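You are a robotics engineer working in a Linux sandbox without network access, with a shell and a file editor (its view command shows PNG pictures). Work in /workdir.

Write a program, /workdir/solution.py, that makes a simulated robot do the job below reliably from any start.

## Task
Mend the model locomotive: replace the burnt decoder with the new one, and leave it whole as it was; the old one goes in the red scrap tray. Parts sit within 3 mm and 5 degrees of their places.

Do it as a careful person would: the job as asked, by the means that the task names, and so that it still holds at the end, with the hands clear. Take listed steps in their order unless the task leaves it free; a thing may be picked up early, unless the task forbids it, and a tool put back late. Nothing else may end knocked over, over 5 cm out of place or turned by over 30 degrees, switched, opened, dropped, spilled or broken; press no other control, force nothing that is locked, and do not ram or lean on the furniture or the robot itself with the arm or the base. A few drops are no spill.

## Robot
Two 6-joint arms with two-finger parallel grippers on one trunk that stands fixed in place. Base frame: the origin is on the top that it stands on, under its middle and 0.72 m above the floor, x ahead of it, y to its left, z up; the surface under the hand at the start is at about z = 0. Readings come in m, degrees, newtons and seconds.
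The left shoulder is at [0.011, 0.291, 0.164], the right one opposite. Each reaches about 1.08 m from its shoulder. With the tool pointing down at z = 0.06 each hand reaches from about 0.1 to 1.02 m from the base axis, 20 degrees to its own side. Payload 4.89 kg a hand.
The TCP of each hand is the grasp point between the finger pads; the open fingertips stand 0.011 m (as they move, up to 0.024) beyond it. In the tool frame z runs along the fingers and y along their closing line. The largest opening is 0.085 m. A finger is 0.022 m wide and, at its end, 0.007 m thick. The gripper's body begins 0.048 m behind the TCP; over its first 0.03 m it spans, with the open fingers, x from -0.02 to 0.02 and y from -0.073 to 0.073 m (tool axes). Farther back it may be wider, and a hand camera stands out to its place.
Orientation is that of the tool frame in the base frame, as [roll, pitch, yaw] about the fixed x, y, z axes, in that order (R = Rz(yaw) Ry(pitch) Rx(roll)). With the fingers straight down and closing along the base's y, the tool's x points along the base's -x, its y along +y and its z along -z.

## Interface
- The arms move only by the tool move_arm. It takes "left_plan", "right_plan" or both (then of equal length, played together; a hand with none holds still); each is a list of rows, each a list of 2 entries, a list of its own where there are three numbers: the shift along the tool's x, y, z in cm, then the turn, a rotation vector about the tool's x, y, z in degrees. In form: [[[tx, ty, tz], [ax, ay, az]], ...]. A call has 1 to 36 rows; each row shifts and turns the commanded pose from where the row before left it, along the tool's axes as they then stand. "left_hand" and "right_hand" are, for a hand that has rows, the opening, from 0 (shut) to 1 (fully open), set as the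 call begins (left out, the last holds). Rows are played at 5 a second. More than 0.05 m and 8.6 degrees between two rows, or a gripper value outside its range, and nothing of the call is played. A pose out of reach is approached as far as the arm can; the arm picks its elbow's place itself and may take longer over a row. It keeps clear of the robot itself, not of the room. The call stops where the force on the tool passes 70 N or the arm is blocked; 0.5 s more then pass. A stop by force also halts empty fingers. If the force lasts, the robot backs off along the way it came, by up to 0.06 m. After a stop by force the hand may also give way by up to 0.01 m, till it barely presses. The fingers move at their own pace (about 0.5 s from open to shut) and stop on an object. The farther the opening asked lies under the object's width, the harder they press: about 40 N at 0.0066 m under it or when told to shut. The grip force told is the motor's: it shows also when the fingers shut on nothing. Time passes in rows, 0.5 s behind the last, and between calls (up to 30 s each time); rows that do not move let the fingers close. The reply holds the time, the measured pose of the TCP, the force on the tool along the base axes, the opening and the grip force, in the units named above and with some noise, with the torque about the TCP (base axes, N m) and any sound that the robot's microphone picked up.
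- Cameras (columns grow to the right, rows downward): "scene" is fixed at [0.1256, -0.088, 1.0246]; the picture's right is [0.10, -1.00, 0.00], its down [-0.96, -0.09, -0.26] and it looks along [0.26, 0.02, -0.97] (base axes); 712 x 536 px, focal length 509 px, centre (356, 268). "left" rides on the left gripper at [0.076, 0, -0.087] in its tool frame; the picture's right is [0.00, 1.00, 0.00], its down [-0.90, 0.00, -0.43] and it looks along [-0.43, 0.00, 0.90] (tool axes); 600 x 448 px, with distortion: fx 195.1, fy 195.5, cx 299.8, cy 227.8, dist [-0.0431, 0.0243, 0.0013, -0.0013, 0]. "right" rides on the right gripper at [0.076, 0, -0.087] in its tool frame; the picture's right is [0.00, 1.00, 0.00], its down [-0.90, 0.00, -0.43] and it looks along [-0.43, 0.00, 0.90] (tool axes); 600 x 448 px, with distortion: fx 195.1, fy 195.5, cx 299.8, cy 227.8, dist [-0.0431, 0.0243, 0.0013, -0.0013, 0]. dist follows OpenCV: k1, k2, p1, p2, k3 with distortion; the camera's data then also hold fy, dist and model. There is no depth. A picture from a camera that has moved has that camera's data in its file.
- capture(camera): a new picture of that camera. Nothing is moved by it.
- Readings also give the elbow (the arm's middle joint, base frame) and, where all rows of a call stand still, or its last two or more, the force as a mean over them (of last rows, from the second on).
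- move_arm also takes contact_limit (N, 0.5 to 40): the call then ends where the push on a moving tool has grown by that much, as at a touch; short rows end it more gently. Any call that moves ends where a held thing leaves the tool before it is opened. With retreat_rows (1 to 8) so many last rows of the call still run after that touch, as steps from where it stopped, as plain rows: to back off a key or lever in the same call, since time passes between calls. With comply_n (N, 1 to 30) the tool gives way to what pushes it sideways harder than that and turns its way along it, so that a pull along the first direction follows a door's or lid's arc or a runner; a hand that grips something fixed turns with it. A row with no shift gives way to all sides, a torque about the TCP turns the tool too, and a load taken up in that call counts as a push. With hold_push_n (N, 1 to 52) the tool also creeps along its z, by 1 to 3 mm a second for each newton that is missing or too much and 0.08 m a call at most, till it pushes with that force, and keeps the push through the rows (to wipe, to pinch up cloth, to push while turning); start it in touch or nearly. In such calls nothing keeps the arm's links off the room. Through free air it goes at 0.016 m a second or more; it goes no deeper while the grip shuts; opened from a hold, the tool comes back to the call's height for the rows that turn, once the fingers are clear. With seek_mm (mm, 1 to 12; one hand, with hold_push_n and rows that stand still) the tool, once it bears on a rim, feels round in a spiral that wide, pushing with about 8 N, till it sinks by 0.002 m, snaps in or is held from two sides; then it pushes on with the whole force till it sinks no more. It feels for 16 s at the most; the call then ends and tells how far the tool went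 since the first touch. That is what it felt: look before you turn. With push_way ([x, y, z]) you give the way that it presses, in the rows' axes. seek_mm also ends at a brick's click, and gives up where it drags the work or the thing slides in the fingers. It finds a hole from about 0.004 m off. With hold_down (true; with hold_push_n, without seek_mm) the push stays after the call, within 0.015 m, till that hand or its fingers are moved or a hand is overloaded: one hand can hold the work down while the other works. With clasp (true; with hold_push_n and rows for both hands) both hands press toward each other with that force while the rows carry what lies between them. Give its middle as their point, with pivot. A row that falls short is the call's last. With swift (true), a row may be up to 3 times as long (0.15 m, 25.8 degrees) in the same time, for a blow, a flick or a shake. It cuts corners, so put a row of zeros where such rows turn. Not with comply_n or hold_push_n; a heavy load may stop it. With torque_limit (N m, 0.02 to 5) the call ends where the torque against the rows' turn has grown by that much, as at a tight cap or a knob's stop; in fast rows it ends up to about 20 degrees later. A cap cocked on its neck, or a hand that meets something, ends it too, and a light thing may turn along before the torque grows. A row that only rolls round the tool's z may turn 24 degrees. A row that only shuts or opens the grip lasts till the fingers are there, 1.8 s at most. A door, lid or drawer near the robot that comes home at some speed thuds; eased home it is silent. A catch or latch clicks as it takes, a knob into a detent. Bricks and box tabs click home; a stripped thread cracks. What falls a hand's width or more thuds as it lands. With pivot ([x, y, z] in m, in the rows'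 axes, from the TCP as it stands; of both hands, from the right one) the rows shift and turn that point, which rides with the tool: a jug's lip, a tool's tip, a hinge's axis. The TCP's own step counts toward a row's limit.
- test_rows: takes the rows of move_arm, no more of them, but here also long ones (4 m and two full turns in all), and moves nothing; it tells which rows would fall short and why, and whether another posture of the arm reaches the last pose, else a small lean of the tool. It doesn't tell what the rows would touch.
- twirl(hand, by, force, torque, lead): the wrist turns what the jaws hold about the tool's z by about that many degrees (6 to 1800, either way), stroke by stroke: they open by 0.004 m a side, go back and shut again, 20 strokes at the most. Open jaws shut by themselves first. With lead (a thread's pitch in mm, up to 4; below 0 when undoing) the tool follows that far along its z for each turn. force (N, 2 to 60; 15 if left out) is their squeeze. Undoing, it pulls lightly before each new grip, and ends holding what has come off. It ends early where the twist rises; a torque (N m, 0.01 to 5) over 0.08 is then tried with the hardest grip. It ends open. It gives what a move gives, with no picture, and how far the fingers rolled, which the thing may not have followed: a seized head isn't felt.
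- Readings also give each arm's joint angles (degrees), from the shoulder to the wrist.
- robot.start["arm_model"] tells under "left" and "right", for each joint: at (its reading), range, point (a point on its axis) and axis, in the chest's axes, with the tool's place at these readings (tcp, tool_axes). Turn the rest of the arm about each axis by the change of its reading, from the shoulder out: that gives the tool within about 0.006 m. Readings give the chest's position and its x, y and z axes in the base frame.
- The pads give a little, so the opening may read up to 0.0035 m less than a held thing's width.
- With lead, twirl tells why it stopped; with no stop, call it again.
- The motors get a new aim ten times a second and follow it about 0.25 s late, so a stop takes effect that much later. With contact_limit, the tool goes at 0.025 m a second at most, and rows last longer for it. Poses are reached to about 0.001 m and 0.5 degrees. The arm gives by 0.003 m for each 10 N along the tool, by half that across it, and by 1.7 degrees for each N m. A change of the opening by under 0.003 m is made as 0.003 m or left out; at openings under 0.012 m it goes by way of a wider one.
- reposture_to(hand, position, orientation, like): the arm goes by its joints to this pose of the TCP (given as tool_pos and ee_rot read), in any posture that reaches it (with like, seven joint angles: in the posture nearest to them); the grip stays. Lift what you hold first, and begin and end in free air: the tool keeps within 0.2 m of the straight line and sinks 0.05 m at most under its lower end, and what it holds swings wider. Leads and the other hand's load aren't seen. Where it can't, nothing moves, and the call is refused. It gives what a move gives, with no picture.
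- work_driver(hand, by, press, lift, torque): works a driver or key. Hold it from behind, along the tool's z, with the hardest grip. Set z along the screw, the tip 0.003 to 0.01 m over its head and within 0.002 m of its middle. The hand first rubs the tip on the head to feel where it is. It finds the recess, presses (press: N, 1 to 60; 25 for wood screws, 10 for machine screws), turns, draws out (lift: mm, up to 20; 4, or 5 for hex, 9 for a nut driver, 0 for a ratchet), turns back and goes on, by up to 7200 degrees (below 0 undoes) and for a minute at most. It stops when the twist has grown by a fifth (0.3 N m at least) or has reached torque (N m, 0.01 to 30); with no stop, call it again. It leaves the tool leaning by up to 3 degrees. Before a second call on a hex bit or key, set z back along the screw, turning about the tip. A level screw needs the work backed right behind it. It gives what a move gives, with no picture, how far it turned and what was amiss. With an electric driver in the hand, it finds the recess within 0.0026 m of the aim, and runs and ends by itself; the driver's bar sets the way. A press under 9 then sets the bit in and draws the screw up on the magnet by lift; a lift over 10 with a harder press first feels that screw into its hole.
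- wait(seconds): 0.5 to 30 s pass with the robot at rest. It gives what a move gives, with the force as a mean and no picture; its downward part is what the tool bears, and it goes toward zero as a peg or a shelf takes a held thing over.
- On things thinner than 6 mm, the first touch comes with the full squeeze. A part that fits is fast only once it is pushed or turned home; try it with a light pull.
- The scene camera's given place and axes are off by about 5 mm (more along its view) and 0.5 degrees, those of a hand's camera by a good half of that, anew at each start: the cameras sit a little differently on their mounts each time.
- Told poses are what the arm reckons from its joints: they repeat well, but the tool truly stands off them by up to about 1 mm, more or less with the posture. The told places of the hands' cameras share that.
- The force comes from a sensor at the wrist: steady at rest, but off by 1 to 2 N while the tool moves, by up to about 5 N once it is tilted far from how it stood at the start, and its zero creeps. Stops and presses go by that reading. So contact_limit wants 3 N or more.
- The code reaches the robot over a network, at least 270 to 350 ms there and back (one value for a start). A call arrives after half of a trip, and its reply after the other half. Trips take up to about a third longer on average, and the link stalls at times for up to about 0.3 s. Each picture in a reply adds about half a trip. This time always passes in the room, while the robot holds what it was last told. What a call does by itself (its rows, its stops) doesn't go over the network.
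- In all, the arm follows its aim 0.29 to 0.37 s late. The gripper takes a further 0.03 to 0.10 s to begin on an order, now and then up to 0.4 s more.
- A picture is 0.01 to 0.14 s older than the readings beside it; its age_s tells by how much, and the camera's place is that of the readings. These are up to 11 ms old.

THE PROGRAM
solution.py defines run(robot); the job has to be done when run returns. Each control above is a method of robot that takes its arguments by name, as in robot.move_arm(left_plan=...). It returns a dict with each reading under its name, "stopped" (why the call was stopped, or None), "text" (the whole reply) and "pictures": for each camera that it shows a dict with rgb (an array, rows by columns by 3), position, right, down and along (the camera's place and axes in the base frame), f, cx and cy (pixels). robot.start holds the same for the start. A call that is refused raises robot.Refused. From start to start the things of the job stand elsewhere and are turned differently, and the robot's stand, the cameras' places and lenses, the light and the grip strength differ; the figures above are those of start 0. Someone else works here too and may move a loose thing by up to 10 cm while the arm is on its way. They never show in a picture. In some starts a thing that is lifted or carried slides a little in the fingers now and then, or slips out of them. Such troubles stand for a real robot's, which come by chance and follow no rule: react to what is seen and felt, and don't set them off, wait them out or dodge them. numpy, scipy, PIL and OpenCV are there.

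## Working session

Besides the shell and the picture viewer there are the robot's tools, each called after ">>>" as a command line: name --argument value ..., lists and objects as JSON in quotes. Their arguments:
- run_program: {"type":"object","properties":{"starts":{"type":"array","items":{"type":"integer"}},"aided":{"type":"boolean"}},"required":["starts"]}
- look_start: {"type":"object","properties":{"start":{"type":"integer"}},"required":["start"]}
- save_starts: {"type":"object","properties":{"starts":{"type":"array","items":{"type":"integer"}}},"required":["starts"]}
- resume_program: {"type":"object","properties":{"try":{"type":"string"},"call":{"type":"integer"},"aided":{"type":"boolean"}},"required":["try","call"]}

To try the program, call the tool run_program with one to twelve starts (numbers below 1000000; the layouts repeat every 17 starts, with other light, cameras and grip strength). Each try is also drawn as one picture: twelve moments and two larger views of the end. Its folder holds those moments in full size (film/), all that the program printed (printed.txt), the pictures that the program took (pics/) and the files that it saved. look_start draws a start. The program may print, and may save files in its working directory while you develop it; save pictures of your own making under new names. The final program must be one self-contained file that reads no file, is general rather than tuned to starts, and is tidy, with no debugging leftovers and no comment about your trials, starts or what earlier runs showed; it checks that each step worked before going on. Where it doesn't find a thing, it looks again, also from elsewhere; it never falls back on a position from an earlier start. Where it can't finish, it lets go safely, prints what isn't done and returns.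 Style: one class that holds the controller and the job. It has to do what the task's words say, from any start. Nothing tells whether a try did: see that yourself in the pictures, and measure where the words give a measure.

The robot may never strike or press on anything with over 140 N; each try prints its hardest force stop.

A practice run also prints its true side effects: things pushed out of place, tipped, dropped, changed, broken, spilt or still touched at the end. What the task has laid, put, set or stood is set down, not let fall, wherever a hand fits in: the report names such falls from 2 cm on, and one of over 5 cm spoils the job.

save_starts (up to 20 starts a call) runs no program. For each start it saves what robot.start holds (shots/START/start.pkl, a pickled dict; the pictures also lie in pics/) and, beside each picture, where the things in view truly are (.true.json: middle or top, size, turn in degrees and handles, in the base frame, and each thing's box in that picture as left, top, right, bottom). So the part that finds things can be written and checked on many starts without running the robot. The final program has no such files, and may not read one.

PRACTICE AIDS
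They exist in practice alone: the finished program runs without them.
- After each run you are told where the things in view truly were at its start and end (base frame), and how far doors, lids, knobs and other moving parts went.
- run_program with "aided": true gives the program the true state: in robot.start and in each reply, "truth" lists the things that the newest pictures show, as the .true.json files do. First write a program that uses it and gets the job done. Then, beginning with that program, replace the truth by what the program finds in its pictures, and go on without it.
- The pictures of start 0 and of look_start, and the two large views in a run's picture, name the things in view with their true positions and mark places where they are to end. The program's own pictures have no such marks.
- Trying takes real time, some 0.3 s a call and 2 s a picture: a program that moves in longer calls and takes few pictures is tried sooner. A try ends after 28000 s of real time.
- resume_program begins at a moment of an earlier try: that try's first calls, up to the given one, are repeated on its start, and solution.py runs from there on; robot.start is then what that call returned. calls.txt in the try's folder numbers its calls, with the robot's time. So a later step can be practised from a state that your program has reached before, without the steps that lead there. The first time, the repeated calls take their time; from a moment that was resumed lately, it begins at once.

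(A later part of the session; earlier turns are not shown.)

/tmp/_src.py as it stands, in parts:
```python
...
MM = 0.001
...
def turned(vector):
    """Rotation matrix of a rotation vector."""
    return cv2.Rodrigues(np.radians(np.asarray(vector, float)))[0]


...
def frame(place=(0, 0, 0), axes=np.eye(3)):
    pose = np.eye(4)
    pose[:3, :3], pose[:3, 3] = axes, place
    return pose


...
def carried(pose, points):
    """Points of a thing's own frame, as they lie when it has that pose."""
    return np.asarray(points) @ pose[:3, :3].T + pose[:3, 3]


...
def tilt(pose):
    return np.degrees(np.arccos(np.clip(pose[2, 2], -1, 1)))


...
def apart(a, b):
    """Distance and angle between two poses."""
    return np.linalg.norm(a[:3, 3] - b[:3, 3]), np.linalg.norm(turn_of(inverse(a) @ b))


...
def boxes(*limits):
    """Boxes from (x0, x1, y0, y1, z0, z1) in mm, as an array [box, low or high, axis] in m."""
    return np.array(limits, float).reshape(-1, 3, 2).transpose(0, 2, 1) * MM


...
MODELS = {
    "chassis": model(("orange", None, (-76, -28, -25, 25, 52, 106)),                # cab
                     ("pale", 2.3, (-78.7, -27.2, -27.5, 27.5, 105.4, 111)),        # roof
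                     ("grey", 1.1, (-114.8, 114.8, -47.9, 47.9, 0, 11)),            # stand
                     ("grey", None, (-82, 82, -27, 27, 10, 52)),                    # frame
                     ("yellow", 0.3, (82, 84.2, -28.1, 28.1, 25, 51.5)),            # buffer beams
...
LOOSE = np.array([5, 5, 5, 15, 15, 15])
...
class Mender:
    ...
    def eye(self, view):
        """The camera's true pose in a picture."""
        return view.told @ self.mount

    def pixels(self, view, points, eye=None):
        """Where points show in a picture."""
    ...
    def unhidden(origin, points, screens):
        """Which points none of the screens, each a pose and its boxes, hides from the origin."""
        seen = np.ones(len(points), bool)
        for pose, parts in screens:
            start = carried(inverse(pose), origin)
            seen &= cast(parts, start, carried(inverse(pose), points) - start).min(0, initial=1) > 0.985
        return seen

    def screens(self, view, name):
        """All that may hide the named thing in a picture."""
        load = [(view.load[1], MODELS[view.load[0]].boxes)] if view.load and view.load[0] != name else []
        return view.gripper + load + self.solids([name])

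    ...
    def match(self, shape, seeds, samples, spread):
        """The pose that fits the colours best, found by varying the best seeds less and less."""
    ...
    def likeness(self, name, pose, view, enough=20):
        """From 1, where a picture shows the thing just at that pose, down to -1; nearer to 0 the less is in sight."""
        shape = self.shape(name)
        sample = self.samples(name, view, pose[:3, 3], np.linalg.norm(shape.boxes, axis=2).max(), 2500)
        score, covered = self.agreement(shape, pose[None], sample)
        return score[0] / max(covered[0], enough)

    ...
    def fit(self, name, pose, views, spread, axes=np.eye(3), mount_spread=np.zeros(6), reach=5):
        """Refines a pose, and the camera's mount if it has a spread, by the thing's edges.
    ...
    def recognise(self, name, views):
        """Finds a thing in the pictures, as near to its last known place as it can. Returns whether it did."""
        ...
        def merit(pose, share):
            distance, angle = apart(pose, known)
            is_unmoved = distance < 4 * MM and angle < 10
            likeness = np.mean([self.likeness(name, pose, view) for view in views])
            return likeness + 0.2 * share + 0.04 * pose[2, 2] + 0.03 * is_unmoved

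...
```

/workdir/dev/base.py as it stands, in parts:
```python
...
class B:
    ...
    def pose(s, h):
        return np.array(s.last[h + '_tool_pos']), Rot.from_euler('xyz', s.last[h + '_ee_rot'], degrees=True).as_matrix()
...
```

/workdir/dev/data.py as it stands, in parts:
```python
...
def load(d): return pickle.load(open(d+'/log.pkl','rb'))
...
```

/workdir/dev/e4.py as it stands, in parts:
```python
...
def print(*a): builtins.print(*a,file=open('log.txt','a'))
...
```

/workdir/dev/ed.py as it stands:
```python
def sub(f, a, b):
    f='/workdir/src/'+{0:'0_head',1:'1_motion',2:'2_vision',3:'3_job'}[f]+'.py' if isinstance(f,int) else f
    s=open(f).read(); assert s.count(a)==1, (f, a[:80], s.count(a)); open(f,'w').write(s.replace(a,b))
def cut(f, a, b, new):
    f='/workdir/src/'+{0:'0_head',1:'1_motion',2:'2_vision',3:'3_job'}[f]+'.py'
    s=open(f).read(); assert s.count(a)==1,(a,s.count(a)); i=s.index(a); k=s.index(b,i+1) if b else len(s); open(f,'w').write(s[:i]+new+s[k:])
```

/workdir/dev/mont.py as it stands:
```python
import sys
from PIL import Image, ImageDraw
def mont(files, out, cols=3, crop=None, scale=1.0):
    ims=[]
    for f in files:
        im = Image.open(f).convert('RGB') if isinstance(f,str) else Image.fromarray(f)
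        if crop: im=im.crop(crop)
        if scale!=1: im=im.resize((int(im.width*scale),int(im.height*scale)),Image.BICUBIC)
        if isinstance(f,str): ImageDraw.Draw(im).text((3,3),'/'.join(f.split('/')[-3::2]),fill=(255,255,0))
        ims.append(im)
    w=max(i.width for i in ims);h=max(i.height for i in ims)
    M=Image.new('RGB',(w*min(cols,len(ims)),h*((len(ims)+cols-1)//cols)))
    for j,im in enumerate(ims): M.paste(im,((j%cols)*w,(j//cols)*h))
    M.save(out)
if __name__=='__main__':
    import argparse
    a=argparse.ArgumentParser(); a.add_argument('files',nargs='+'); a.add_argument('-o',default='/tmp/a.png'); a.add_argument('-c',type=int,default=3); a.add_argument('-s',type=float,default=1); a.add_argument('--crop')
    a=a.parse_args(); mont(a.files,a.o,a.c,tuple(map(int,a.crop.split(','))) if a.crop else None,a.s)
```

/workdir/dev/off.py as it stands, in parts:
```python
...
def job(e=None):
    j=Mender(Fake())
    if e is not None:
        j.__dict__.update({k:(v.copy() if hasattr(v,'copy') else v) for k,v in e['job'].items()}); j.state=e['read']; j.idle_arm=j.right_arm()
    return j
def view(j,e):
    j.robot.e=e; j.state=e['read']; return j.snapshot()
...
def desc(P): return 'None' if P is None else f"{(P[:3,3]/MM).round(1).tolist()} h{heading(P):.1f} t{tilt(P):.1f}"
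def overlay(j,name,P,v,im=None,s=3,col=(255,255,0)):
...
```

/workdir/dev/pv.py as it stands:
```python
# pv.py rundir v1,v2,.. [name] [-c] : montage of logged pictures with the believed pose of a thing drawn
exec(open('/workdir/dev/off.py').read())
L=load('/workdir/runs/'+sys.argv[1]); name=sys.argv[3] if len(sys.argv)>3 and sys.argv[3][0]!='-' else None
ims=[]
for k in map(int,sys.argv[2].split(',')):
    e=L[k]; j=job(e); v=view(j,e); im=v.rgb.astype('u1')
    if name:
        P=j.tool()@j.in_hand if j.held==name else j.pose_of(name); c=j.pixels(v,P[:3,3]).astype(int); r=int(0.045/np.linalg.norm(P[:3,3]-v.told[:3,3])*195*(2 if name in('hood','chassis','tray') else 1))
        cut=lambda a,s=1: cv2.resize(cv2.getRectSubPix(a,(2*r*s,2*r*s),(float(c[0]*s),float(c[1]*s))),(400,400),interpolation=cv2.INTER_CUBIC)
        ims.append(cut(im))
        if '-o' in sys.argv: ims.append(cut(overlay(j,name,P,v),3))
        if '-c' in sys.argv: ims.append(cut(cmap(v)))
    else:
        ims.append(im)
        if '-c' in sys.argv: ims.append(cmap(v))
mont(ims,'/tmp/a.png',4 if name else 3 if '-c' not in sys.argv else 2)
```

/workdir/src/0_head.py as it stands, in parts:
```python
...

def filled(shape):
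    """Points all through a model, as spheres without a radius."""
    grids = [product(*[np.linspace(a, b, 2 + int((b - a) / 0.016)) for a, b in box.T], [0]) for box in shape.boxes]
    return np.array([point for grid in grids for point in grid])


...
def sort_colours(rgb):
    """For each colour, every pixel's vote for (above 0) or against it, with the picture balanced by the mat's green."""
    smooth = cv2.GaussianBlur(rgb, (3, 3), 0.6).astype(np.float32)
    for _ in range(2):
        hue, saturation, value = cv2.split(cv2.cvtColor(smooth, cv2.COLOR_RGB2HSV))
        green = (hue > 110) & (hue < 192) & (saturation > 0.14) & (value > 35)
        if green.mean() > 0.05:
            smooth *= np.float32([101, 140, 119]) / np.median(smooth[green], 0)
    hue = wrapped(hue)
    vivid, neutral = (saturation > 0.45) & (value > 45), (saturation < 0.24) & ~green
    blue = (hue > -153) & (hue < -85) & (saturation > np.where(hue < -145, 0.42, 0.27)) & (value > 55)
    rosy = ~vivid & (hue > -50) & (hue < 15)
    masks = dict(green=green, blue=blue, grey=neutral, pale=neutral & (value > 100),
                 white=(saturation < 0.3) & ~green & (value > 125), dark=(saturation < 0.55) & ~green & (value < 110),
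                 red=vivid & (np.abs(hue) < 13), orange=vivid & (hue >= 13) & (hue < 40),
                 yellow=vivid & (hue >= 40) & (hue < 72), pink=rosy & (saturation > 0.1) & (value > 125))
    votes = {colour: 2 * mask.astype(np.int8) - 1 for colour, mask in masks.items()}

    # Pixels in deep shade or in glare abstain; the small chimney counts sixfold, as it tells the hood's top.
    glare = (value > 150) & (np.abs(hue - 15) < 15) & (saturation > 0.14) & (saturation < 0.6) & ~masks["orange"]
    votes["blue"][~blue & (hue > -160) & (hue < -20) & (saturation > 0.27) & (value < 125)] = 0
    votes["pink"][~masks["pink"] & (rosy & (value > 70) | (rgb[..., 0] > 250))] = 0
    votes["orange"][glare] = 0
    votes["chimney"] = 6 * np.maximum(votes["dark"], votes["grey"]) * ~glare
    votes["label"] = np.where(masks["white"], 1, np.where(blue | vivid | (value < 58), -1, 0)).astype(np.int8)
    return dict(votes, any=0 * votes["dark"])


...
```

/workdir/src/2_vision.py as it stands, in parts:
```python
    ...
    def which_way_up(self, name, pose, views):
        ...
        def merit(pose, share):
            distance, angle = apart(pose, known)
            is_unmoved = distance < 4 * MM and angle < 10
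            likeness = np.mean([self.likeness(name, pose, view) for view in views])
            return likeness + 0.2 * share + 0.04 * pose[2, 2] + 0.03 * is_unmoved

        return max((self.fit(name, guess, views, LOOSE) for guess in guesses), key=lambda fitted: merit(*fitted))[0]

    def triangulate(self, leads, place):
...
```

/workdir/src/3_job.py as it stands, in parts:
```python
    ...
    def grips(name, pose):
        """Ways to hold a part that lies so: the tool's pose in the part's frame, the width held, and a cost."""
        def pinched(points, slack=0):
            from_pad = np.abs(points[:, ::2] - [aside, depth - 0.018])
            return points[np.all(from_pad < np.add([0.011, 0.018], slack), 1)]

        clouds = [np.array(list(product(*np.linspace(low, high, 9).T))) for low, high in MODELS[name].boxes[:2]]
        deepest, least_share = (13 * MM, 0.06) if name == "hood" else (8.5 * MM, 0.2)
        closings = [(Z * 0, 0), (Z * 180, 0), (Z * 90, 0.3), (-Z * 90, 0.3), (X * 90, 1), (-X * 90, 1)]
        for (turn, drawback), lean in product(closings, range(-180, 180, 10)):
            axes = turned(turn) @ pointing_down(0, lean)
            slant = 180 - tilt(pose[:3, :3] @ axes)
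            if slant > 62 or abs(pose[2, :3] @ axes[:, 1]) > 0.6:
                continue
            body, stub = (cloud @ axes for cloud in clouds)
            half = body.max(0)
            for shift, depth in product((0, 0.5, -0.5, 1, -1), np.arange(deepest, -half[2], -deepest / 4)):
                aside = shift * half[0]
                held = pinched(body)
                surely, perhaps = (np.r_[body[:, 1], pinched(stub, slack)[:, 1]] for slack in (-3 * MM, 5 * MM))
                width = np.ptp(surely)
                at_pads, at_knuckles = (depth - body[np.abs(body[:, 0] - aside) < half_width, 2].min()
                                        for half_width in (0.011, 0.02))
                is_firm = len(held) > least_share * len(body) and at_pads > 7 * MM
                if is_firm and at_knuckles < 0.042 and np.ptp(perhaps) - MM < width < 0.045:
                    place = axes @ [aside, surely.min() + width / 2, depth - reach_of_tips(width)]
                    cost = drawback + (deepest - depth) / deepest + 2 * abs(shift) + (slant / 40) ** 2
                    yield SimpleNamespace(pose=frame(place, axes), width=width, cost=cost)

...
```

View /tmp/a.png

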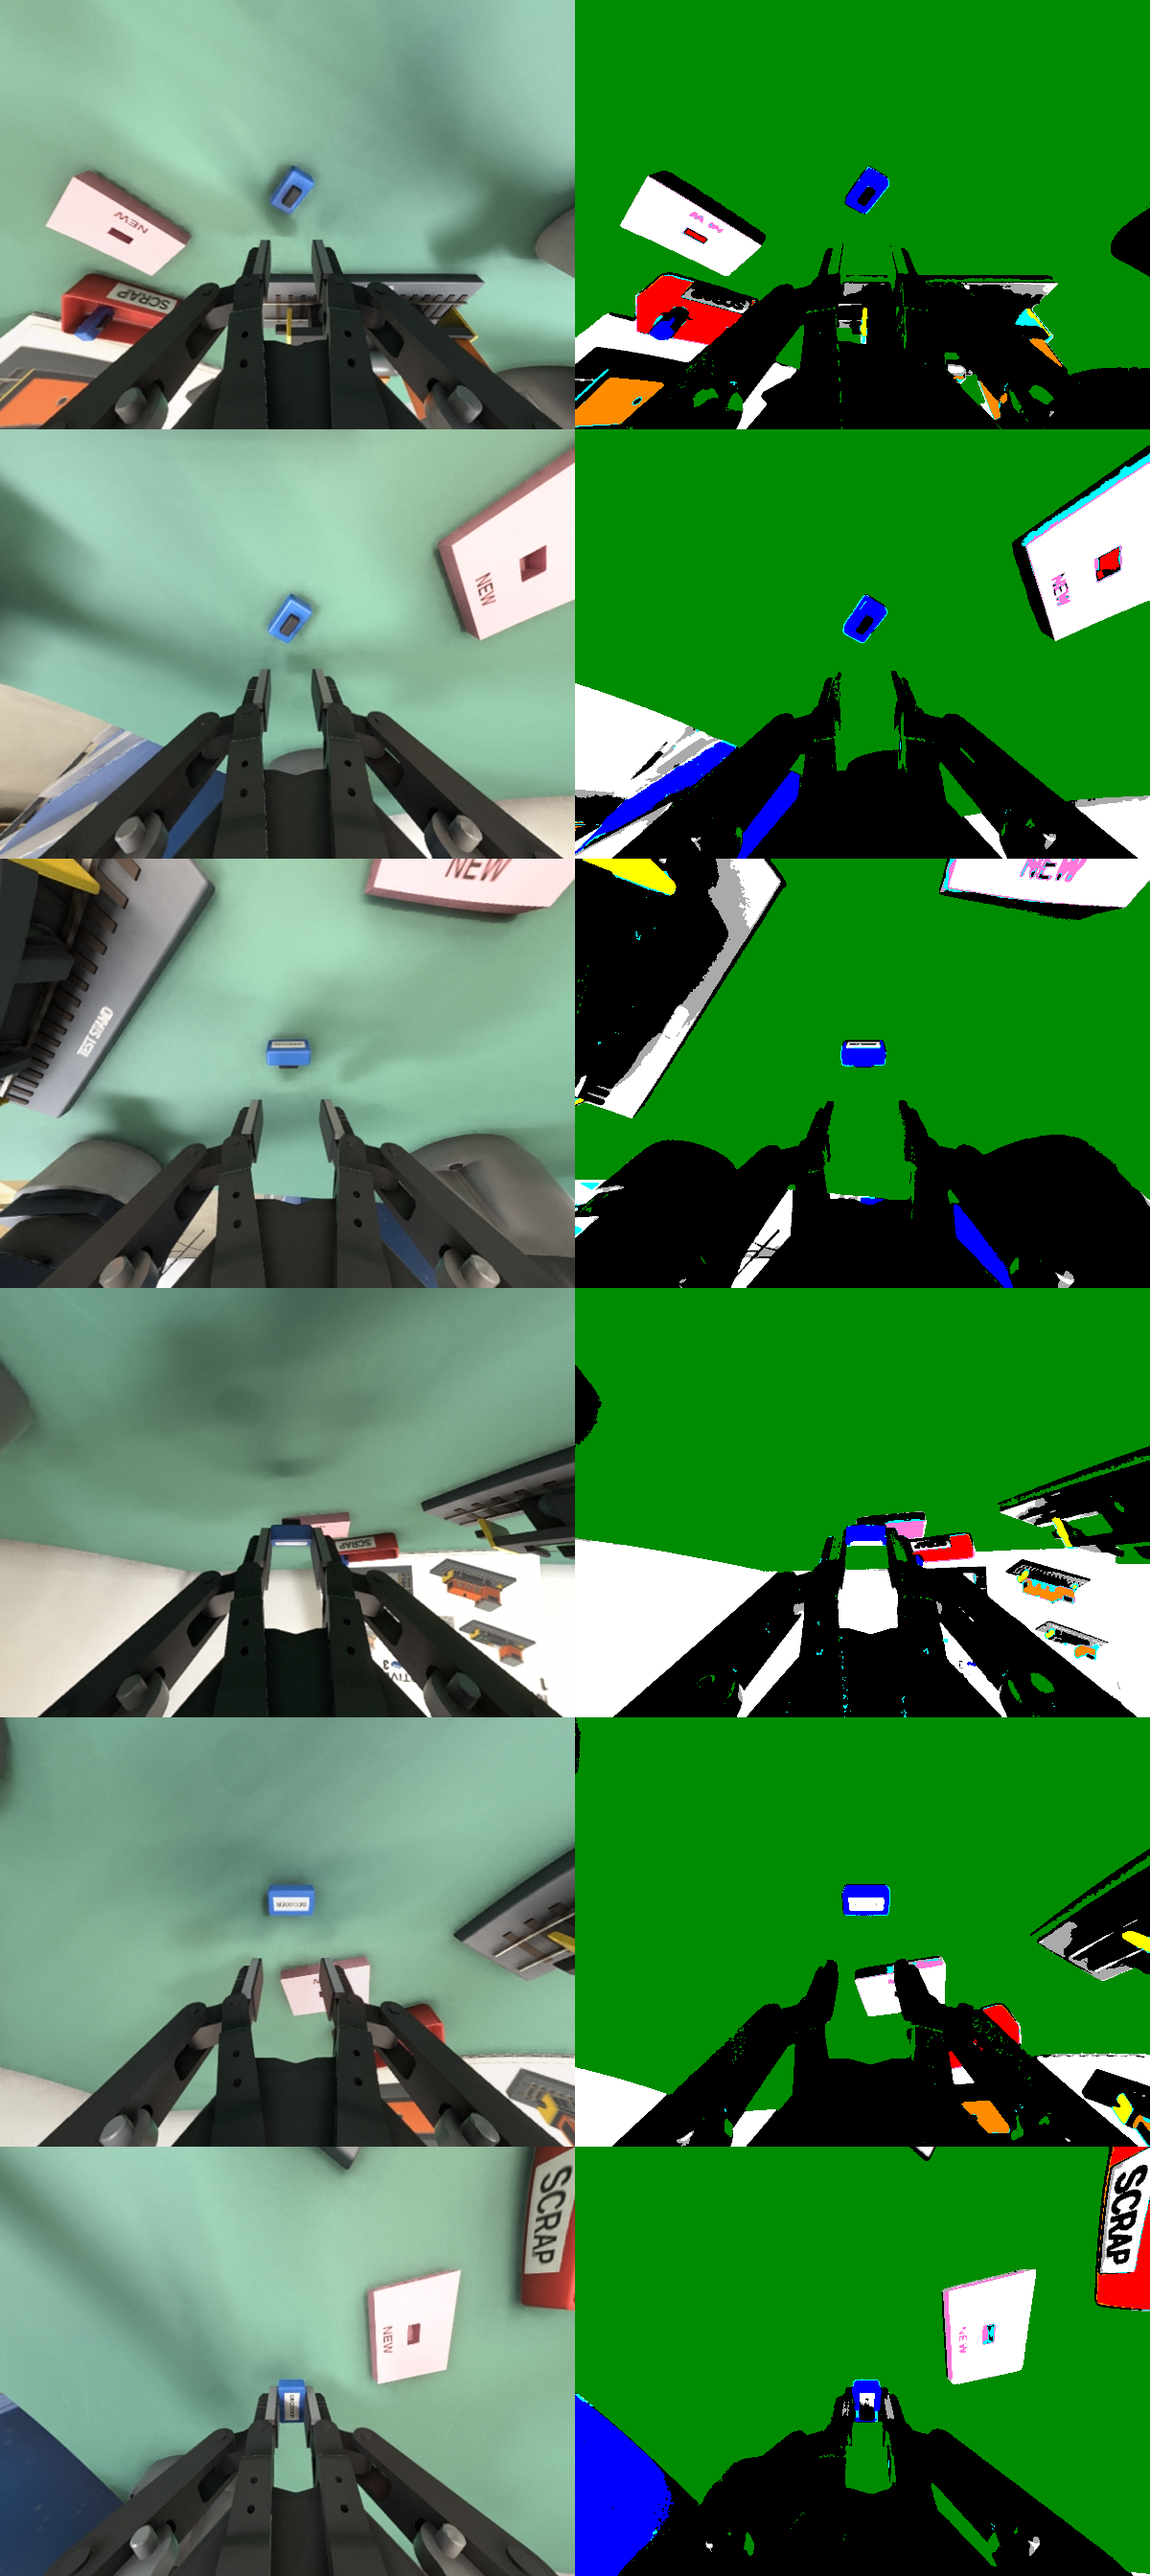

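```bash
cd /workdir && python3 dev/pv.py 032_start55 83,84,85,86,90,91,92,93 hood && cat dev/off.py && cat dev/replay.py
```

```text
# offline harness: builds the class from src/ and feeds it logged pictures
import sys,glob,time,pickle; sys.path.insert(0,'/workdir/dev')
from data import *
_R=lambda f:open('/workdir/'+f).read()
_src=_R('src/0_head.py')+'\n\nclass Mender:\n'+_R('src/1_motion.py')+_R('src/2_vision.py')+_R('src/3_job.py')
open('/tmp/_src.py','w').write(_src); exec(compile(_src,'/tmp/_src.py','exec'))
Job=Mender
class Fake:
    start=pickle.load(open('/workdir/shots/0/start.pkl','rb'))
    def test_rows(s,**k): return {'text':'every row is in reach'}
    def capture(s,camera):
        p=dict(s.e['pic'])
        if p['rgb'].ndim<3: p['rgb']=cv2.imdecode(p['rgb'],1)
        return {'pictures':{'left':p}}
def job(e=None):
    j=Mender(Fake())
    if e is not None:
        j.__dict__.update({k:(v.copy() if hasattr(v,'copy') else v) for k,v in e['job'].items()}); j.state=e['read']; j.idle_arm=j.right_arm()
    return j
def view(j,e):
    j.robot.e=e; j.state=e['read']; return j.snapshot()
def tp(t,z=None): return frame([t['centre'][0],t['centre'][1],t['centre'][2] if z is None else z],turned(Z*t['yaw']))
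def desc(P): return 'None' if P is None else f"{(P[:3,3]/MM).round(1).tolist()} h{heading(P):.1f} t{tilt(P):.1f}"
def overlay(j,name,P,v,im=None,s=3,col=(255,255,0)):
    if im is None: im=cv2.resize(v.rgb.astype('u1'),None,fx=s,fy=s,interpolation=cv2.INTER_CUBIC)
    for b in j.shape(name).boxes:
        for a in range(3):
            for c in product((0,1),repeat=3):
                if c[a]: continue
                p=np.array([b[c[k],k] for k in range(3)]); q=p.copy(); q[a]=b[1,a]
                u=(j.pixels(v,carried(P,np.linspace(p,q,6)))+0.5)*s-0.5
                cv2.polylines(im,[(u*16).clip(-1e6,1e6).astype(np.int32)],False,col,1,cv2.LINE_AA,4)
    return im
COL=dict(grey=(90,90,90),pale=(170,170,170),white=(255,255,255),dark=(0,0,0),green=(0,140,0),orange=(255,140,0),red=(255,0,0),yellow=(255,255,0),blue=(0,0,255),pink=(255,120,220))
def cmap(v):
    im=np.full(v.rgb.shape,(0,255,255),'u1')
    for k,c in COL.items(): im[v.colours[k]>0]=c
    return im
# replay recognise on logged pictures where the thing is the subject
exec(open('/workdir/dev/off.py').read())
import re as _re
import os; ONLY=os.environ.get("ONLY")
TR={'hood': 'engine hood', 'old decoder': 'burnt decoder', 'new decoder': 'new decoder'}
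for r in sys.argv[1:]:
    L=load('/workdir/runs/'+r); seen=set()
    for l in open('/workdir/runs/'+r+'/log.txt'):
        m=_re.match(r'( *)recognise (hood|old decoder|new decoder) \[(.*?)\] = (\w+)',l)
        if not m or (m[2],m[3]) in seen or (ONLY and not m[2].startswith(ONLY)): continue
        seen.add((m[2],m[3])); ks=[int(x[1:]) for x in m[3].split(',')]
        if len(seen)>200: break
        j=job(L[ks[-1]]); vs=[]
        for k in ks:
            j.held=L[k]['job']['held']; vs.append(view(j,L[k]))
        n=m[2]; t=L[ks[-1]]['truth'].get(TR[n]); t0=time.time(); ok=j.recognise(n,vs); P=j.poses.get(n)
        print(r[4:],n[:3],ks,m[4][0],ok,desc(P),t['centre'],t['yaw'],t['tilt'],[round(float(j.likeness(n,P,v)),2) for v in vs] if P is not None else '',f'{time.time()-t0:.1f}s')
```

View /tmp/a.png

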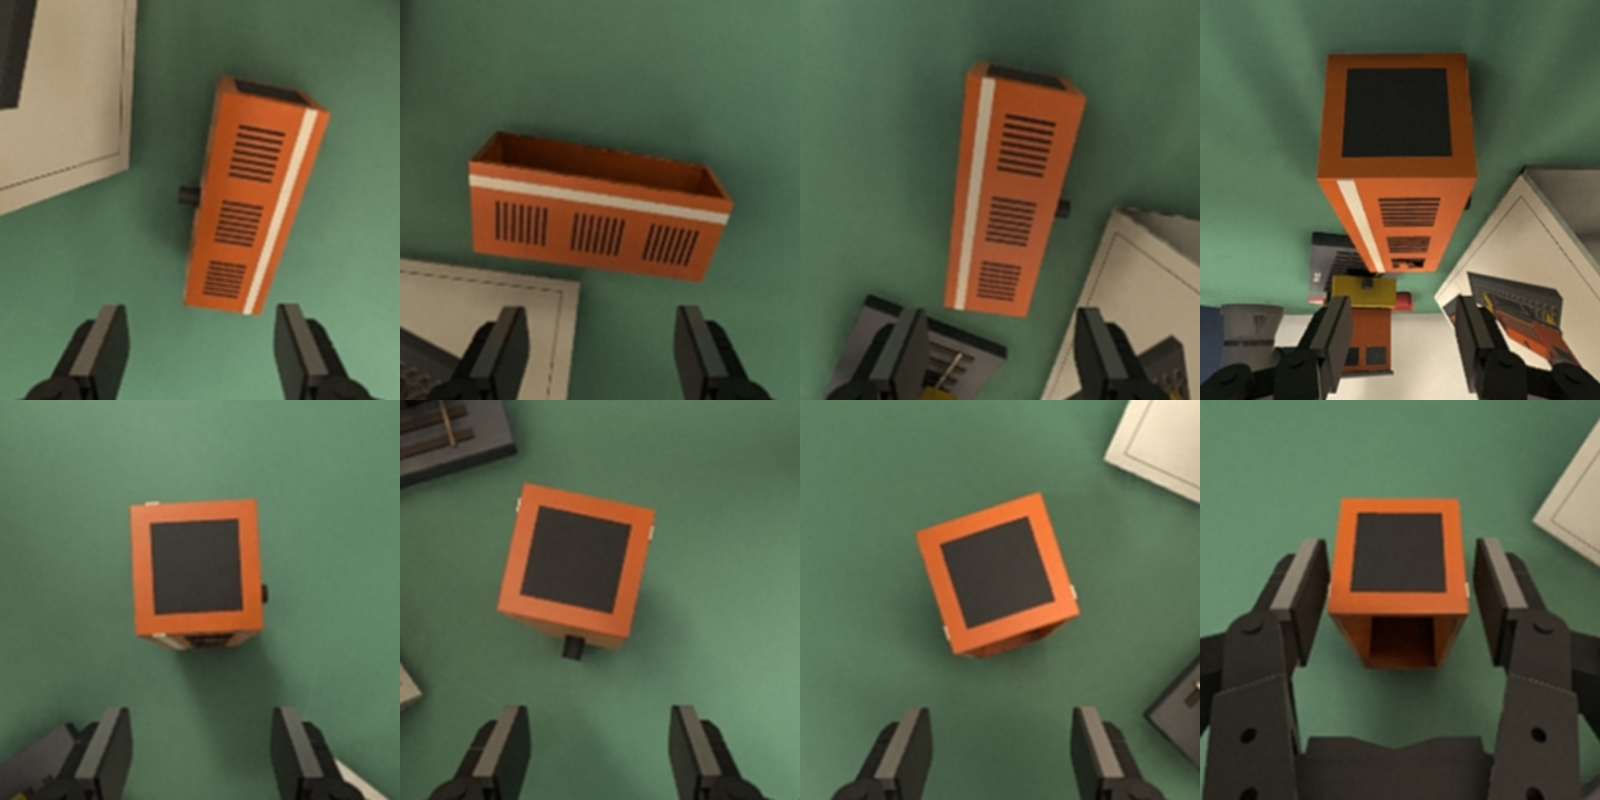

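```bash
cd /workdir && cat > /tmp/t.py <<'EOF'
exec(open('/workdir/dev/off.py').read())
L=load('/workdir/runs/032_start55')
j=job(L[92]); vs=[view(j,L[k]) for k in (90,91,92)]
P=L[93]['job']['poses']['hood']; print(desc(P), P[:3,2].round(2))
for roll in (0,90,180,270):
    g=P@frame(axes=turned(X*roll)); p,s=j.fit('hood',g,vs,LOOSE)
    print(roll,desc(p),p[:3,2].round(2),round(s,2),[round(float(j.likeness('hood',p,v)),2) for v in vs], apart(p,j.poses['hood']))
ims=[]
for v in vs:
  c=j.pixels(v,P[:3,3]).astype(int)
  for roll in (0,180):
    p,s=j.fit('hood',P@frame(axes=turned(X*roll)),vs,LOOSE)
    ims.append(cv2.getRectSubPix(overlay(j,'hood',p,v),(400,400),(float(c[0]*3),float(c[1]*3))))
  m=np.dstack([(v.colours['chimney']>0)*255,(v.colours['orange']>0)*255,(v.colours['chimney']==0)*255]).astype('u1')
  ims.append(cv2.getRectSubPix(cv2.resize(m,None,fx=3,fy=3,interpolation=0),(400,400),(float(c[0]*3),float(c[1]*3))))
mont(ims,'/tmp/a.png',3)
EOF
python3 /tmp/t.py
```

```text
[418.5, 201.7, 47.9] h-140.9 t89.7 [-0.74 -0.67  0.01]
0 [418.5, 201.7, 47.9] h-141.0 t89.7 [-0.74 -0.67  0.01] 0.54 [0.69, 0.83, 0.67] (np.float64(0.00011080655456561455), np.float64(0.21086224209633167))
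90 [418.3, 202.1, 46.1] h-32.3 t91.4 [-0.67  0.74 -0.02] 0.28 [0.7, 0.47, 0.78] (np.float64(0.0018093425091036135), np.float64(90.21336181507554))
180 [418.5, 201.7, 48.0] h50.6 t89.7 [0.74 0.67 0.01] 0.53 [0.66, 0.84, 0.86] (np.float64(9.62017678147347e-05), np.float64(179.90410362449373))
270 [418.0, 202.3, 46.1] h-34.5 t88.6 [ 0.67 -0.74  0.02] 0.34 [0.55, 0.63, 0.82] (np.float64(0.0019245084195144793), np.float64(89.83027837843883))
```

View /tmp/a.png

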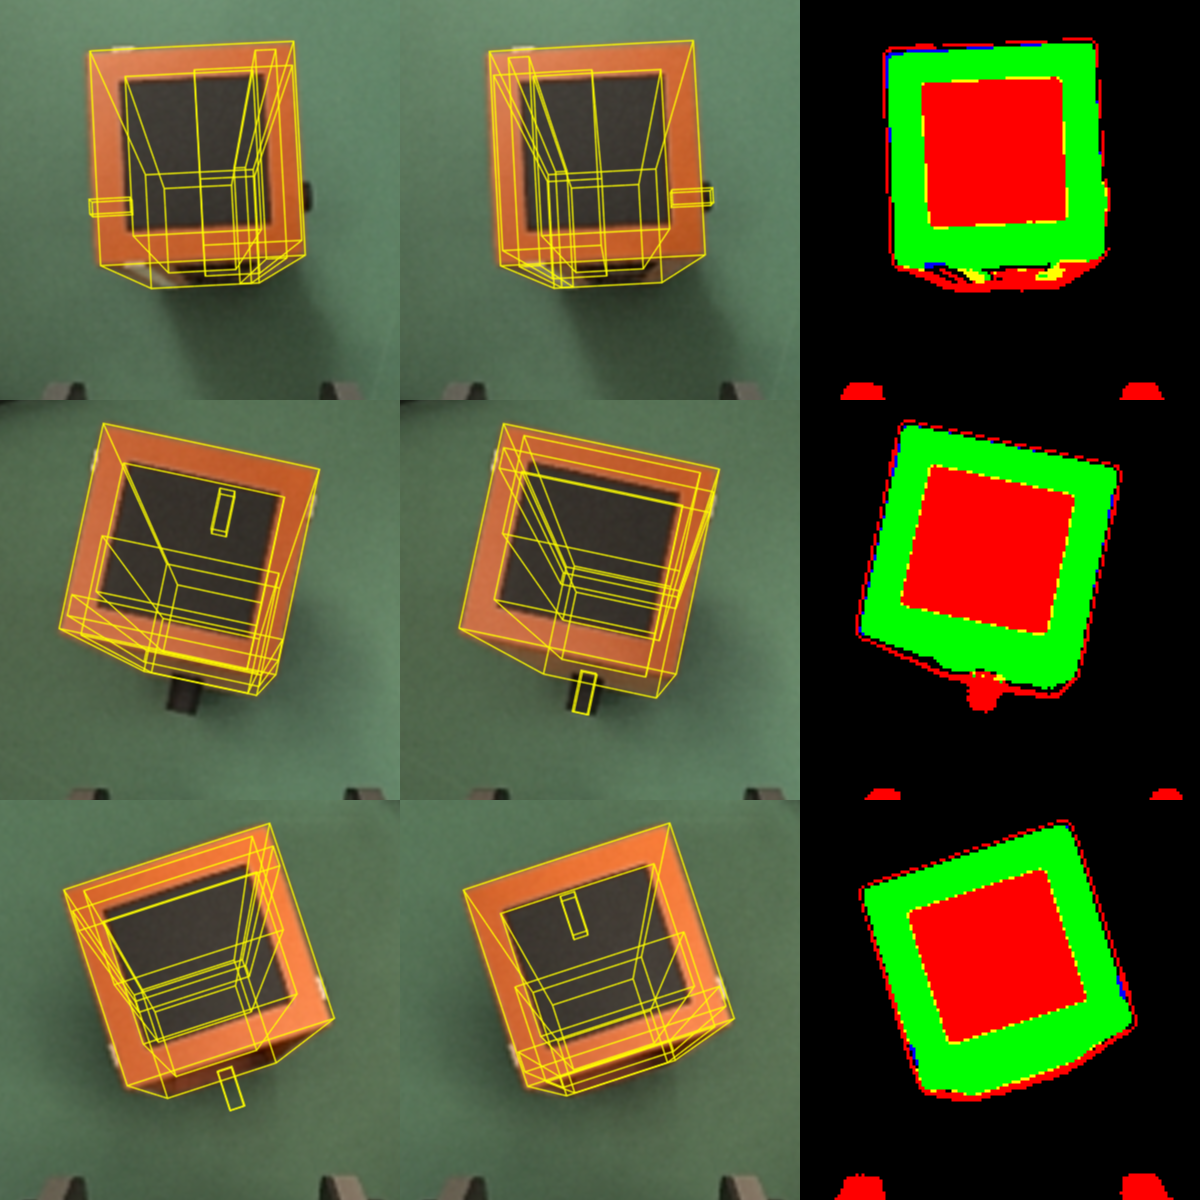

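```bash
cd /workdir && cp -r src src_v3 && cat > dev/rolls.py <<'EOF'
# replay recognise of loose parts on logged pictures; prints the wrong ones
exec(open('/workdir/dev/off.py').read())
import re as _re, os
from multiprocessing import Pool
TR={'hood': 'engine hood', 'old decoder': 'burnt decoder', 'new decoder': 'new decoder'}
OFF={'hood':5.5*MM,'old decoder':-3*MM,'new decoder':-3*MM}
def do(r):
    out=[]
    try: L=load(r)
    except Exception: return out
    seen=set()
    for l in open(r+'/log.txt'):
        m=_re.match(r'( *)recognise (hood|old decoder|new decoder) \[(.*?)\] = True',l)
        if not m or (m[2],m[3]) in seen: continue
        seen.add((m[2],m[3])); ks=[int(x[1:]) for x in m[3].split(',')]; n=m[2]
        t=L[ks[-1]]['truth'].get(TR[n])
        if t is None or (t['tilt']<5 and (hash(m[3]+r)%6 if 0 else (ks[-1]+int(r[-2:]))%5)): continue
        if any(L[k]['truth'].get(TR[n],{}).get('centre')!=t['centre'] for k in ks): continue
        j=job(L[ks[-1]]); vs=[]
        for k in ks:
            j.held=L[k]['job']['held']; vs.append(view(j,L[k]))
        ok=j.recognise(n,vs); P=j.poses.get(n)
        if not ok: out.append((r[-11:],n,ks,'lost',t['tilt'],0,0)); continue
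        err=np.linalg.norm(P[:3,3]+P[:3,2]*OFF[n]-t['centre'])/MM
        bad=abs(tilt(P)-t['tilt'])>35 or (len(ks)>1 and err>(6.5 if n=='hood' else 4.0))
        out.append((r[-11:],n,ks,'BAD' if bad else 'ok',t['tilt'],round(tilt(P)),round(err,1)))
    return out
if __name__=='__main__':
    runs=[r for p in sys.argv[1:] for r in sorted(glob.glob('/workdir/runs/'+p))]
    with Pool(os.cpu_count()) as p: res=sum(p.map(do,runs,1),[])
    from collections import Counter
    print(sorted(Counter((x[1],len(x[2]),x[3]) for x in res).items()))
    for x in res:
        if x[3]!='ok' and len(x[2])>1: print(x)
EOF
nproc; ls runs/*/log.pkl | sed 's/_start.*//' | uniq -c; cat dev/data.py | head; time OMP_NUM_THREADS=1 timeout 570 python3 dev/rolls.py '032_*' '02[0-3]_*' '01[5-7]_*'
```

```text
2
      1 runs/002
      1 runs/003
      1 runs/004
      1 runs/005
      2 runs/006
      7 runs/008
      4 runs/009
     11 runs/010
      4 runs/012
      4 runs/013
      4 runs/014
      1 runs/015
      1 runs/016
      1 runs/017
      8 runs/018
      9 runs/019
      2 runs/020
      2 runs/021
      1 runs/022
      1 runs/023
      9 runs/024
      9 runs/031
      8 runs/032
import pickle,glob,sys
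sys.path.insert(0,'/workdir/dev')
from mont import mont
def load(d): return pickle.load(open(d+'/log.pkl','rb'))
RUNS=sorted(glob.glob('/workdir/runs/008_*'))+['/workdir/runs/006_start8']multiprocessing.pool.RemoteTraceback: 
"""
Traceback (most recent call last):
  File "/workdir/dev/rolls.py", line 17, in do
    if t is None or (t['tilt']<5 and (hash(m[3]+r)%6 if 0 else (ks[-1]+int(r[-2:]))%5)): continue
                                                                       ~~~^^^^^^^^
ValueError: invalid literal for int() with base 10: 't5'
"""

The above exception was the direct cause of the following exception:

Traceback (most recent call last):
  File "/workdir/dev/rolls.py", line 30, in <module>
    with Pool(os.cpu_count()) as p: res=sum(p.map(do,runs,1),[])
                                            ~~~~~^^^^^^^^^^^
ValueError: invalid literal for int() with base 10: 't5'

real	1m4.989s
user	1m59.221s
sys	0m3.237s
```

```bash
cd /workdir && sed -i "s/(hash(m\[3\]+r)%6 if 0 else (ks\[-1\]+int(r\[-2:\]))%5)/(ks[-1]+ord(r[-1]))%5/" dev/rolls.py && time OMP_NUM_THREADS=1 timeout 570 python3 dev/rolls.py '032_*' '02[0-3]_*' '01[2-7]_*'
```

```text
[(('hood', 1, 'BAD'), 14), (('hood', 1, 'ok'), 69), (('hood', 2, 'BAD'), 12), (('hood', 2, 'ok'), 54), (('hood', 3, 'BAD'), 3), (('hood', 3, 'ok'), 46), (('new decoder', 1, 'BAD'), 9), (('new decoder', 1, 'lost'), 1), (('new decoder', 1, 'ok'), 97), (('new decoder', 2, 'BAD'), 3), (('new decoder', 2, 'ok'), 78), (('new decoder', 3, 'ok'), 72), (('old decoder', 1, 'ok'), 25), (('old decoder', 2, 'ok'), 19)]
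('032_start52', 'hood', [11, 12], 'BAD', 90, 91, np.float64(11.0))
('032_start52', 'hood', [11, 12, 13], 'BAD', 90, 91, np.float64(11.0))
('032_start52', 'hood', [18, 19], 'BAD', 90, 84, np.float64(16.0))
('032_start54', 'hood', [80, 81], 'BAD', 20, 109, np.float64(7.4))
('032_start55', 'hood', [90, 91], 'BAD', 90, 90, np.float64(11.0))
('032_start55', 'hood', [90, 91, 92], 'BAD', 90, 90, np.float64(11.1))
('032_start56', 'new decoder', [44, 45], 'BAD', 90, 75, np.float64(4.7))
('032_start59', 'new decoder', [36, 37], 'BAD', 43, 40, np.float64(4.2))
('032_start59', 'hood', [69, 70], 'BAD', 90, 97, np.float64(7.5))
('023_start22', 'new decoder', [0, 1], 'BAD', 90, 99, np.float64(5.6))
('/014_start5', 'hood', [58, 59], 'BAD', 148, 154, np.float64(24.9))
('/014_start5', 'hood', [66, 67], 'BAD', 148, 124, np.float64(7.6))
('/014_start5', 'hood', [68, 69], 'BAD', 148, 123, np.float64(7.6))
('/014_start5', 'hood', [68, 69, 70], 'BAD', 148, 124, np.float64(7.5))
('/014_start5', 'hood', [72, 73], 'BAD', 148, 122, np.float64(8.2))
('/014_start5', 'hood', [76, 77], 'BAD', 148, 144, np.float64(13.2))
('/014_start5', 'hood', [80, 81], 'BAD', 148, 119, np.float64(8.0))
('/014_start5', 'hood', [84, 85], 'BAD', 148, 124, np.float64(7.6))
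real	2m3.011s
user	3m51.799s
sys	0m6.235s
```

```bash
cd /workdir && python3 - <<'EOF'
exec(open('/workdir/dev/ed.py').read())
sub(2, '''            likeness = np.mean([self.likeness(name, pose, view) for view in views])
            return likeness + 0.2 * share + 0.04 * pose[2, 2] + 0.03 * is_unmoved

        return max((self.fit(name, guess, views, LOOSE) for guess in guesses), key=lambda fitted: merit(*fitted))[0]
''', '''            looks = [self.likeness(name, pose, view) + 0.3 * self.stub_likeness(name, pose, view) for view in views]
            return np.mean(looks) + 0.2 * share + 0.04 * pose[2, 2] + 0.03 * is_unmoved

        return max((self.fit(name, guess, views, LOOSE) for guess in guesses), key=lambda fitted: merit(*fitted))[0]

    def stub_likeness(self, name, pose, view):
        """Like likeness, for just the chimney or plug that stands out from a part's body."""
        shape = MODELS[name]
        points = carried(pose, cloud(shape.boxes[1]))
        seen = self.unhidden(self.eye(view)[:3, 3], points, [(pose, shape.boxes[:1]), *self.screens(view, name)])
        votes = ndimage.map_coordinates(view.colours[shape.colours[1]], self.pixels(view, points).T[::-1], order=0)
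        return np.mean(votes * seen)
''')
sub(0, '''def filled(shape):''', '''def cloud(box):
    """Points all through a box."""
    return np.array(list(product(*np.linspace(*box, 9).T)))


def filled(shape):''')
sub(0, '''    # Pixels in deep shade or in glare abstain; the small chimney counts sixfold, as it tells the hood's top.
''', '''    # Pixels in deep shade or in glare abstain.
''')
sub(0, '''votes["chimney"] = 6 * np.maximum(''', '''votes["chimney"] = np.maximum(''')
sub(3, '''        clouds = [np.array(list(product(*np.linspace(low, high, 9).T))) for low, high in MODELS[name].boxes[:2]]
''', '''        clouds = [cloud(box) for box in MODELS[name].boxes[:2]]
''')
sub(3, '''body, stub = (cloud @ axes for cloud in clouds)''', '''body, stub = (points @ axes for points in clouds)''')
EOF
time OMP_NUM_THREADS=1 timeout 570 python3 dev/rolls.py '032_*' '02[0-3]_*' '01[2-7]_*'
```

```text
[(('hood', 1, 'BAD'), 14), (('hood', 1, 'lost'), 1), (('hood', 1, 'ok'), 68), (('hood', 2, 'BAD'), 5), (('hood', 2, 'lost'), 3), (('hood', 2, 'ok'), 58), (('hood', 3, 'BAD'), 2), (('hood', 3, 'lost'), 1), (('hood', 3, 'ok'), 46), (('new decoder', 1, 'BAD'), 9), (('new decoder', 1, 'lost'), 1), (('new decoder', 1, 'ok'), 97), (('new decoder', 2, 'BAD'), 3), (('new decoder', 2, 'ok'), 78), (('new decoder', 3, 'ok'), 72), (('old decoder', 1, 'ok'), 25), (('old decoder', 2, 'ok'), 19)]
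('032_start52', 'hood', [18, 19], 'BAD', 90, 84, np.float64(16.0))
('032_start54', 'hood', [92, 93], 'lost', 90, 0, 0)
('032_start55', 'hood', [90, 91], 'BAD', 90, 90, np.float64(11.0))
('032_start55', 'hood', [90, 91, 92], 'BAD', 90, 90, np.float64(11.1))
('032_start56', 'new decoder', [44, 45], 'BAD', 90, 75, np.float64(4.7))
('032_start58', 'hood', [61, 62], 'lost', 90, 0, 0)
('032_start59', 'new decoder', [36, 37], 'BAD', 43, 40, np.float64(4.2))
('032_start59', 'hood', [69, 70], 'lost', 90, 0, 0)
('032_start59', 'hood', [71, 72, 73], 'lost', 90, 0, 0)
('023_start22', 'new decoder', [0, 1], 'BAD', 90, 99, np.float64(5.6))
('/014_start5', 'hood', [68, 69], 'BAD', 148, 123, np.float64(7.6))
('/014_start5', 'hood', [68, 69, 70], 'BAD', 148, 124, np.float64(7.5))
('/014_start5', 'hood', [72, 73], 'BAD', 148, 108, np.float64(12.9))
('/015_start5', 'hood', [0, 1], 'BAD', 148, 167, np.float64(23.0))
real	2m0.955s
user	3m48.481s
sys	0m5.750s
```

```bash
cd /workdir && cat > /tmp/t.py <<'EOF'
exec(open('/workdir/dev/off.py').read())
def dbg(run,ks,name='hood'):
    L=load('/workdir/runs/'+run); j=job(L[ks[-1]]); vs=[view(j,L[k]) for k in ks]
    print(run,ks,L[ks[-1]]['truth']['engine hood']['centre'],'known',desc(j.poses[name]))
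    f=j.fit
    def g(n,p,v,*a,**k):
        q,s=f(n,p,v,*a,**k)
        print('  from',desc(p),'->',desc(q),q[:3,2].round(1),round(s,2),[round(float(j.likeness(n,q,x)),2) for x in v],[round(float(j.stub_likeness(n,q,x)),2) for x in v])
        return q,s
    j.fit=g
    print(j.recognise(name,vs),desc(j.poses[name]),j.poses[name][:3,2].round(1))
dbg('032_start55',[90,91,92]); dbg('032_start59',[71,72,73]); dbg('032_start58',[61,62])
EOF
python3 /tmp/t.py
```

```text
032_start55 [90, 91, 92] [0.422, 0.206, 0.049] known [418.5, 201.8, 47.9] h173.5 t89.9
  from [409.7, 188.4, 58.0] h61.6 t145.4 -> [408.1, 185.8, 57.7] h57.1 t141.5 [ 0.2  0.6 -0.8] 0.07 [-0.26, -0.23, -0.18] [0.0, 0.0, 0.0]
  from [409.7, 188.4, 58.0] h61.6 t85.2 -> [408.1, 185.2, 56.0] h58.7 t82.8 [-0.9  0.4  0.1] 0.06 [-0.44, -0.41, -0.37] [-0.29, -0.8, -0.89]
  from [409.7, 188.4, 58.0] h61.6 t34.6 -> [409.5, 186.6, 55.4] h58.5 t41.1 [-0.2 -0.6  0.8] 0.05 [-0.49, -0.4, -0.38] [-0.98, -0.93, -1.0]
  from [409.7, 188.4, 58.0] h61.6 t94.8 -> [407.9, 185.5, 55.9] h58.9 t97.0 [ 0.9 -0.4 -0.1] 0.06 [-0.42, -0.3, -0.35] [-0.75, 0.0, -0.02]
  from [409.7, 188.4, 58.0] h61.6 t0.0 -> [408.2, 186.4, 60.7] h54.6 t15.8 [-0.1 -0.2  1. ] 0.04 [-0.44, -0.4, -0.37] [-0.81, -0.88, -0.19]
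  from [418.5, 201.8, 47.9] h173.5 t89.9 -> [418.5, 201.7, 47.9] h-140.9 t89.7 [-0.7 -0.7  0. ] 0.53 [0.69, 0.83, 0.82] [-0.08, 0.0, -0.44]
True [418.5, 201.7, 47.9] h-140.9 t89.7 [-0.7 -0.7  0. ]
032_start59 [71, 72, 73] [0.393, 0.204, 0.049] known [393.3, 198.5, 47.6] h-53.7 t89.8
  from [390.2, 223.8, 63.6] h-81.1 t165.2 -> [389.2, 227.5, 76.5] h-82.7 t179.0 [-0.  0. -1.] 0.2 [-0.02, -0.19, -0.1] [0.0, 0.0, 0.0]
  from [390.2, 223.8, 63.6] h-81.1 t86.5 -> [390.4, 224.0, 70.2] h-81.4 t83.5 [1.  0.2 0.1] 0.05 [-0.46, -0.55, -0.51] [-0.67, -0.89, -0.5]
  from [390.2, 223.8, 63.6] h-81.1 t14.8 -> [389.2, 227.5, 76.1] h-82.7 t1.1 [ 0. -0.  1.] 0.2 [-0.5, -0.54, -0.51] [-0.84, -1.0, -1.0]
  from [390.2, 223.8, 63.6] h-81.1 t93.5 -> [391.3, 224.1, 70.5] h-80.7 t100.0 [-1.  -0.2 -0.2] 0.11 [-0.47, -0.47, -0.47] [-0.47, 0.0, -0.33]
  from [390.2, 223.8, 63.6] h-81.1 t0.0 -> [389.2, 227.6, 76.2] h-82.8 t1.2 [ 0. -0.  1.] 0.2 [-0.49, -0.57, -0.51] [-0.83, -1.0, -1.0]
False [393.3, 198.5, 47.6] h-53.7 t89.8 [-0.1  1.   0. ]
032_start58 [61, 62] [0.358, -0.123, 0.049] known [359.4, -119.7, 46.7] h-8.0 t88.7
  from [380.0, -101.5, 69.6] h-135.4 t162.6 -> [383.7, -100.7, 77.0] h-140.8 t177.9 [-0. -0. -1.] 0.35 [0.09, -0.06] [0.0, 0.0]
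  from [380.0, -101.5, 69.6] h-135.4 t93.1 -> [381.5, -101.5, 72.6] h-140.7 t92.2 [ 0.6 -0.8 -0. ] 0.25 [-0.41, -0.53] [-0.3, -0.86]
  from [380.0, -101.5, 69.6] h-135.4 t17.4 -> [383.8, -100.7, 76.6] h-140.7 t2.1 [0. 0. 1.] 0.42 [-0.43, -0.5] [-1.0, -1.0]
  from [380.0, -101.5, 69.6] h-135.4 t86.9 -> [382.2, -102.2, 72.8] h-141.3 t86.1 [-0.6  0.8  0.1] 0.2 [-0.43, -0.5] [-0.89, -0.29]
  from [380.0, -101.5, 69.6] h-135.4 t0.0 -> [383.8, -100.7, 76.8] h-140.7 t1.8 [0. 0. 1.] 0.42 [-0.43, -0.5] [-1.0, -1.0]
False [359.4, -119.7, 46.7] h-8.0 t88.7 [-0.8 -0.6  0. ]
```

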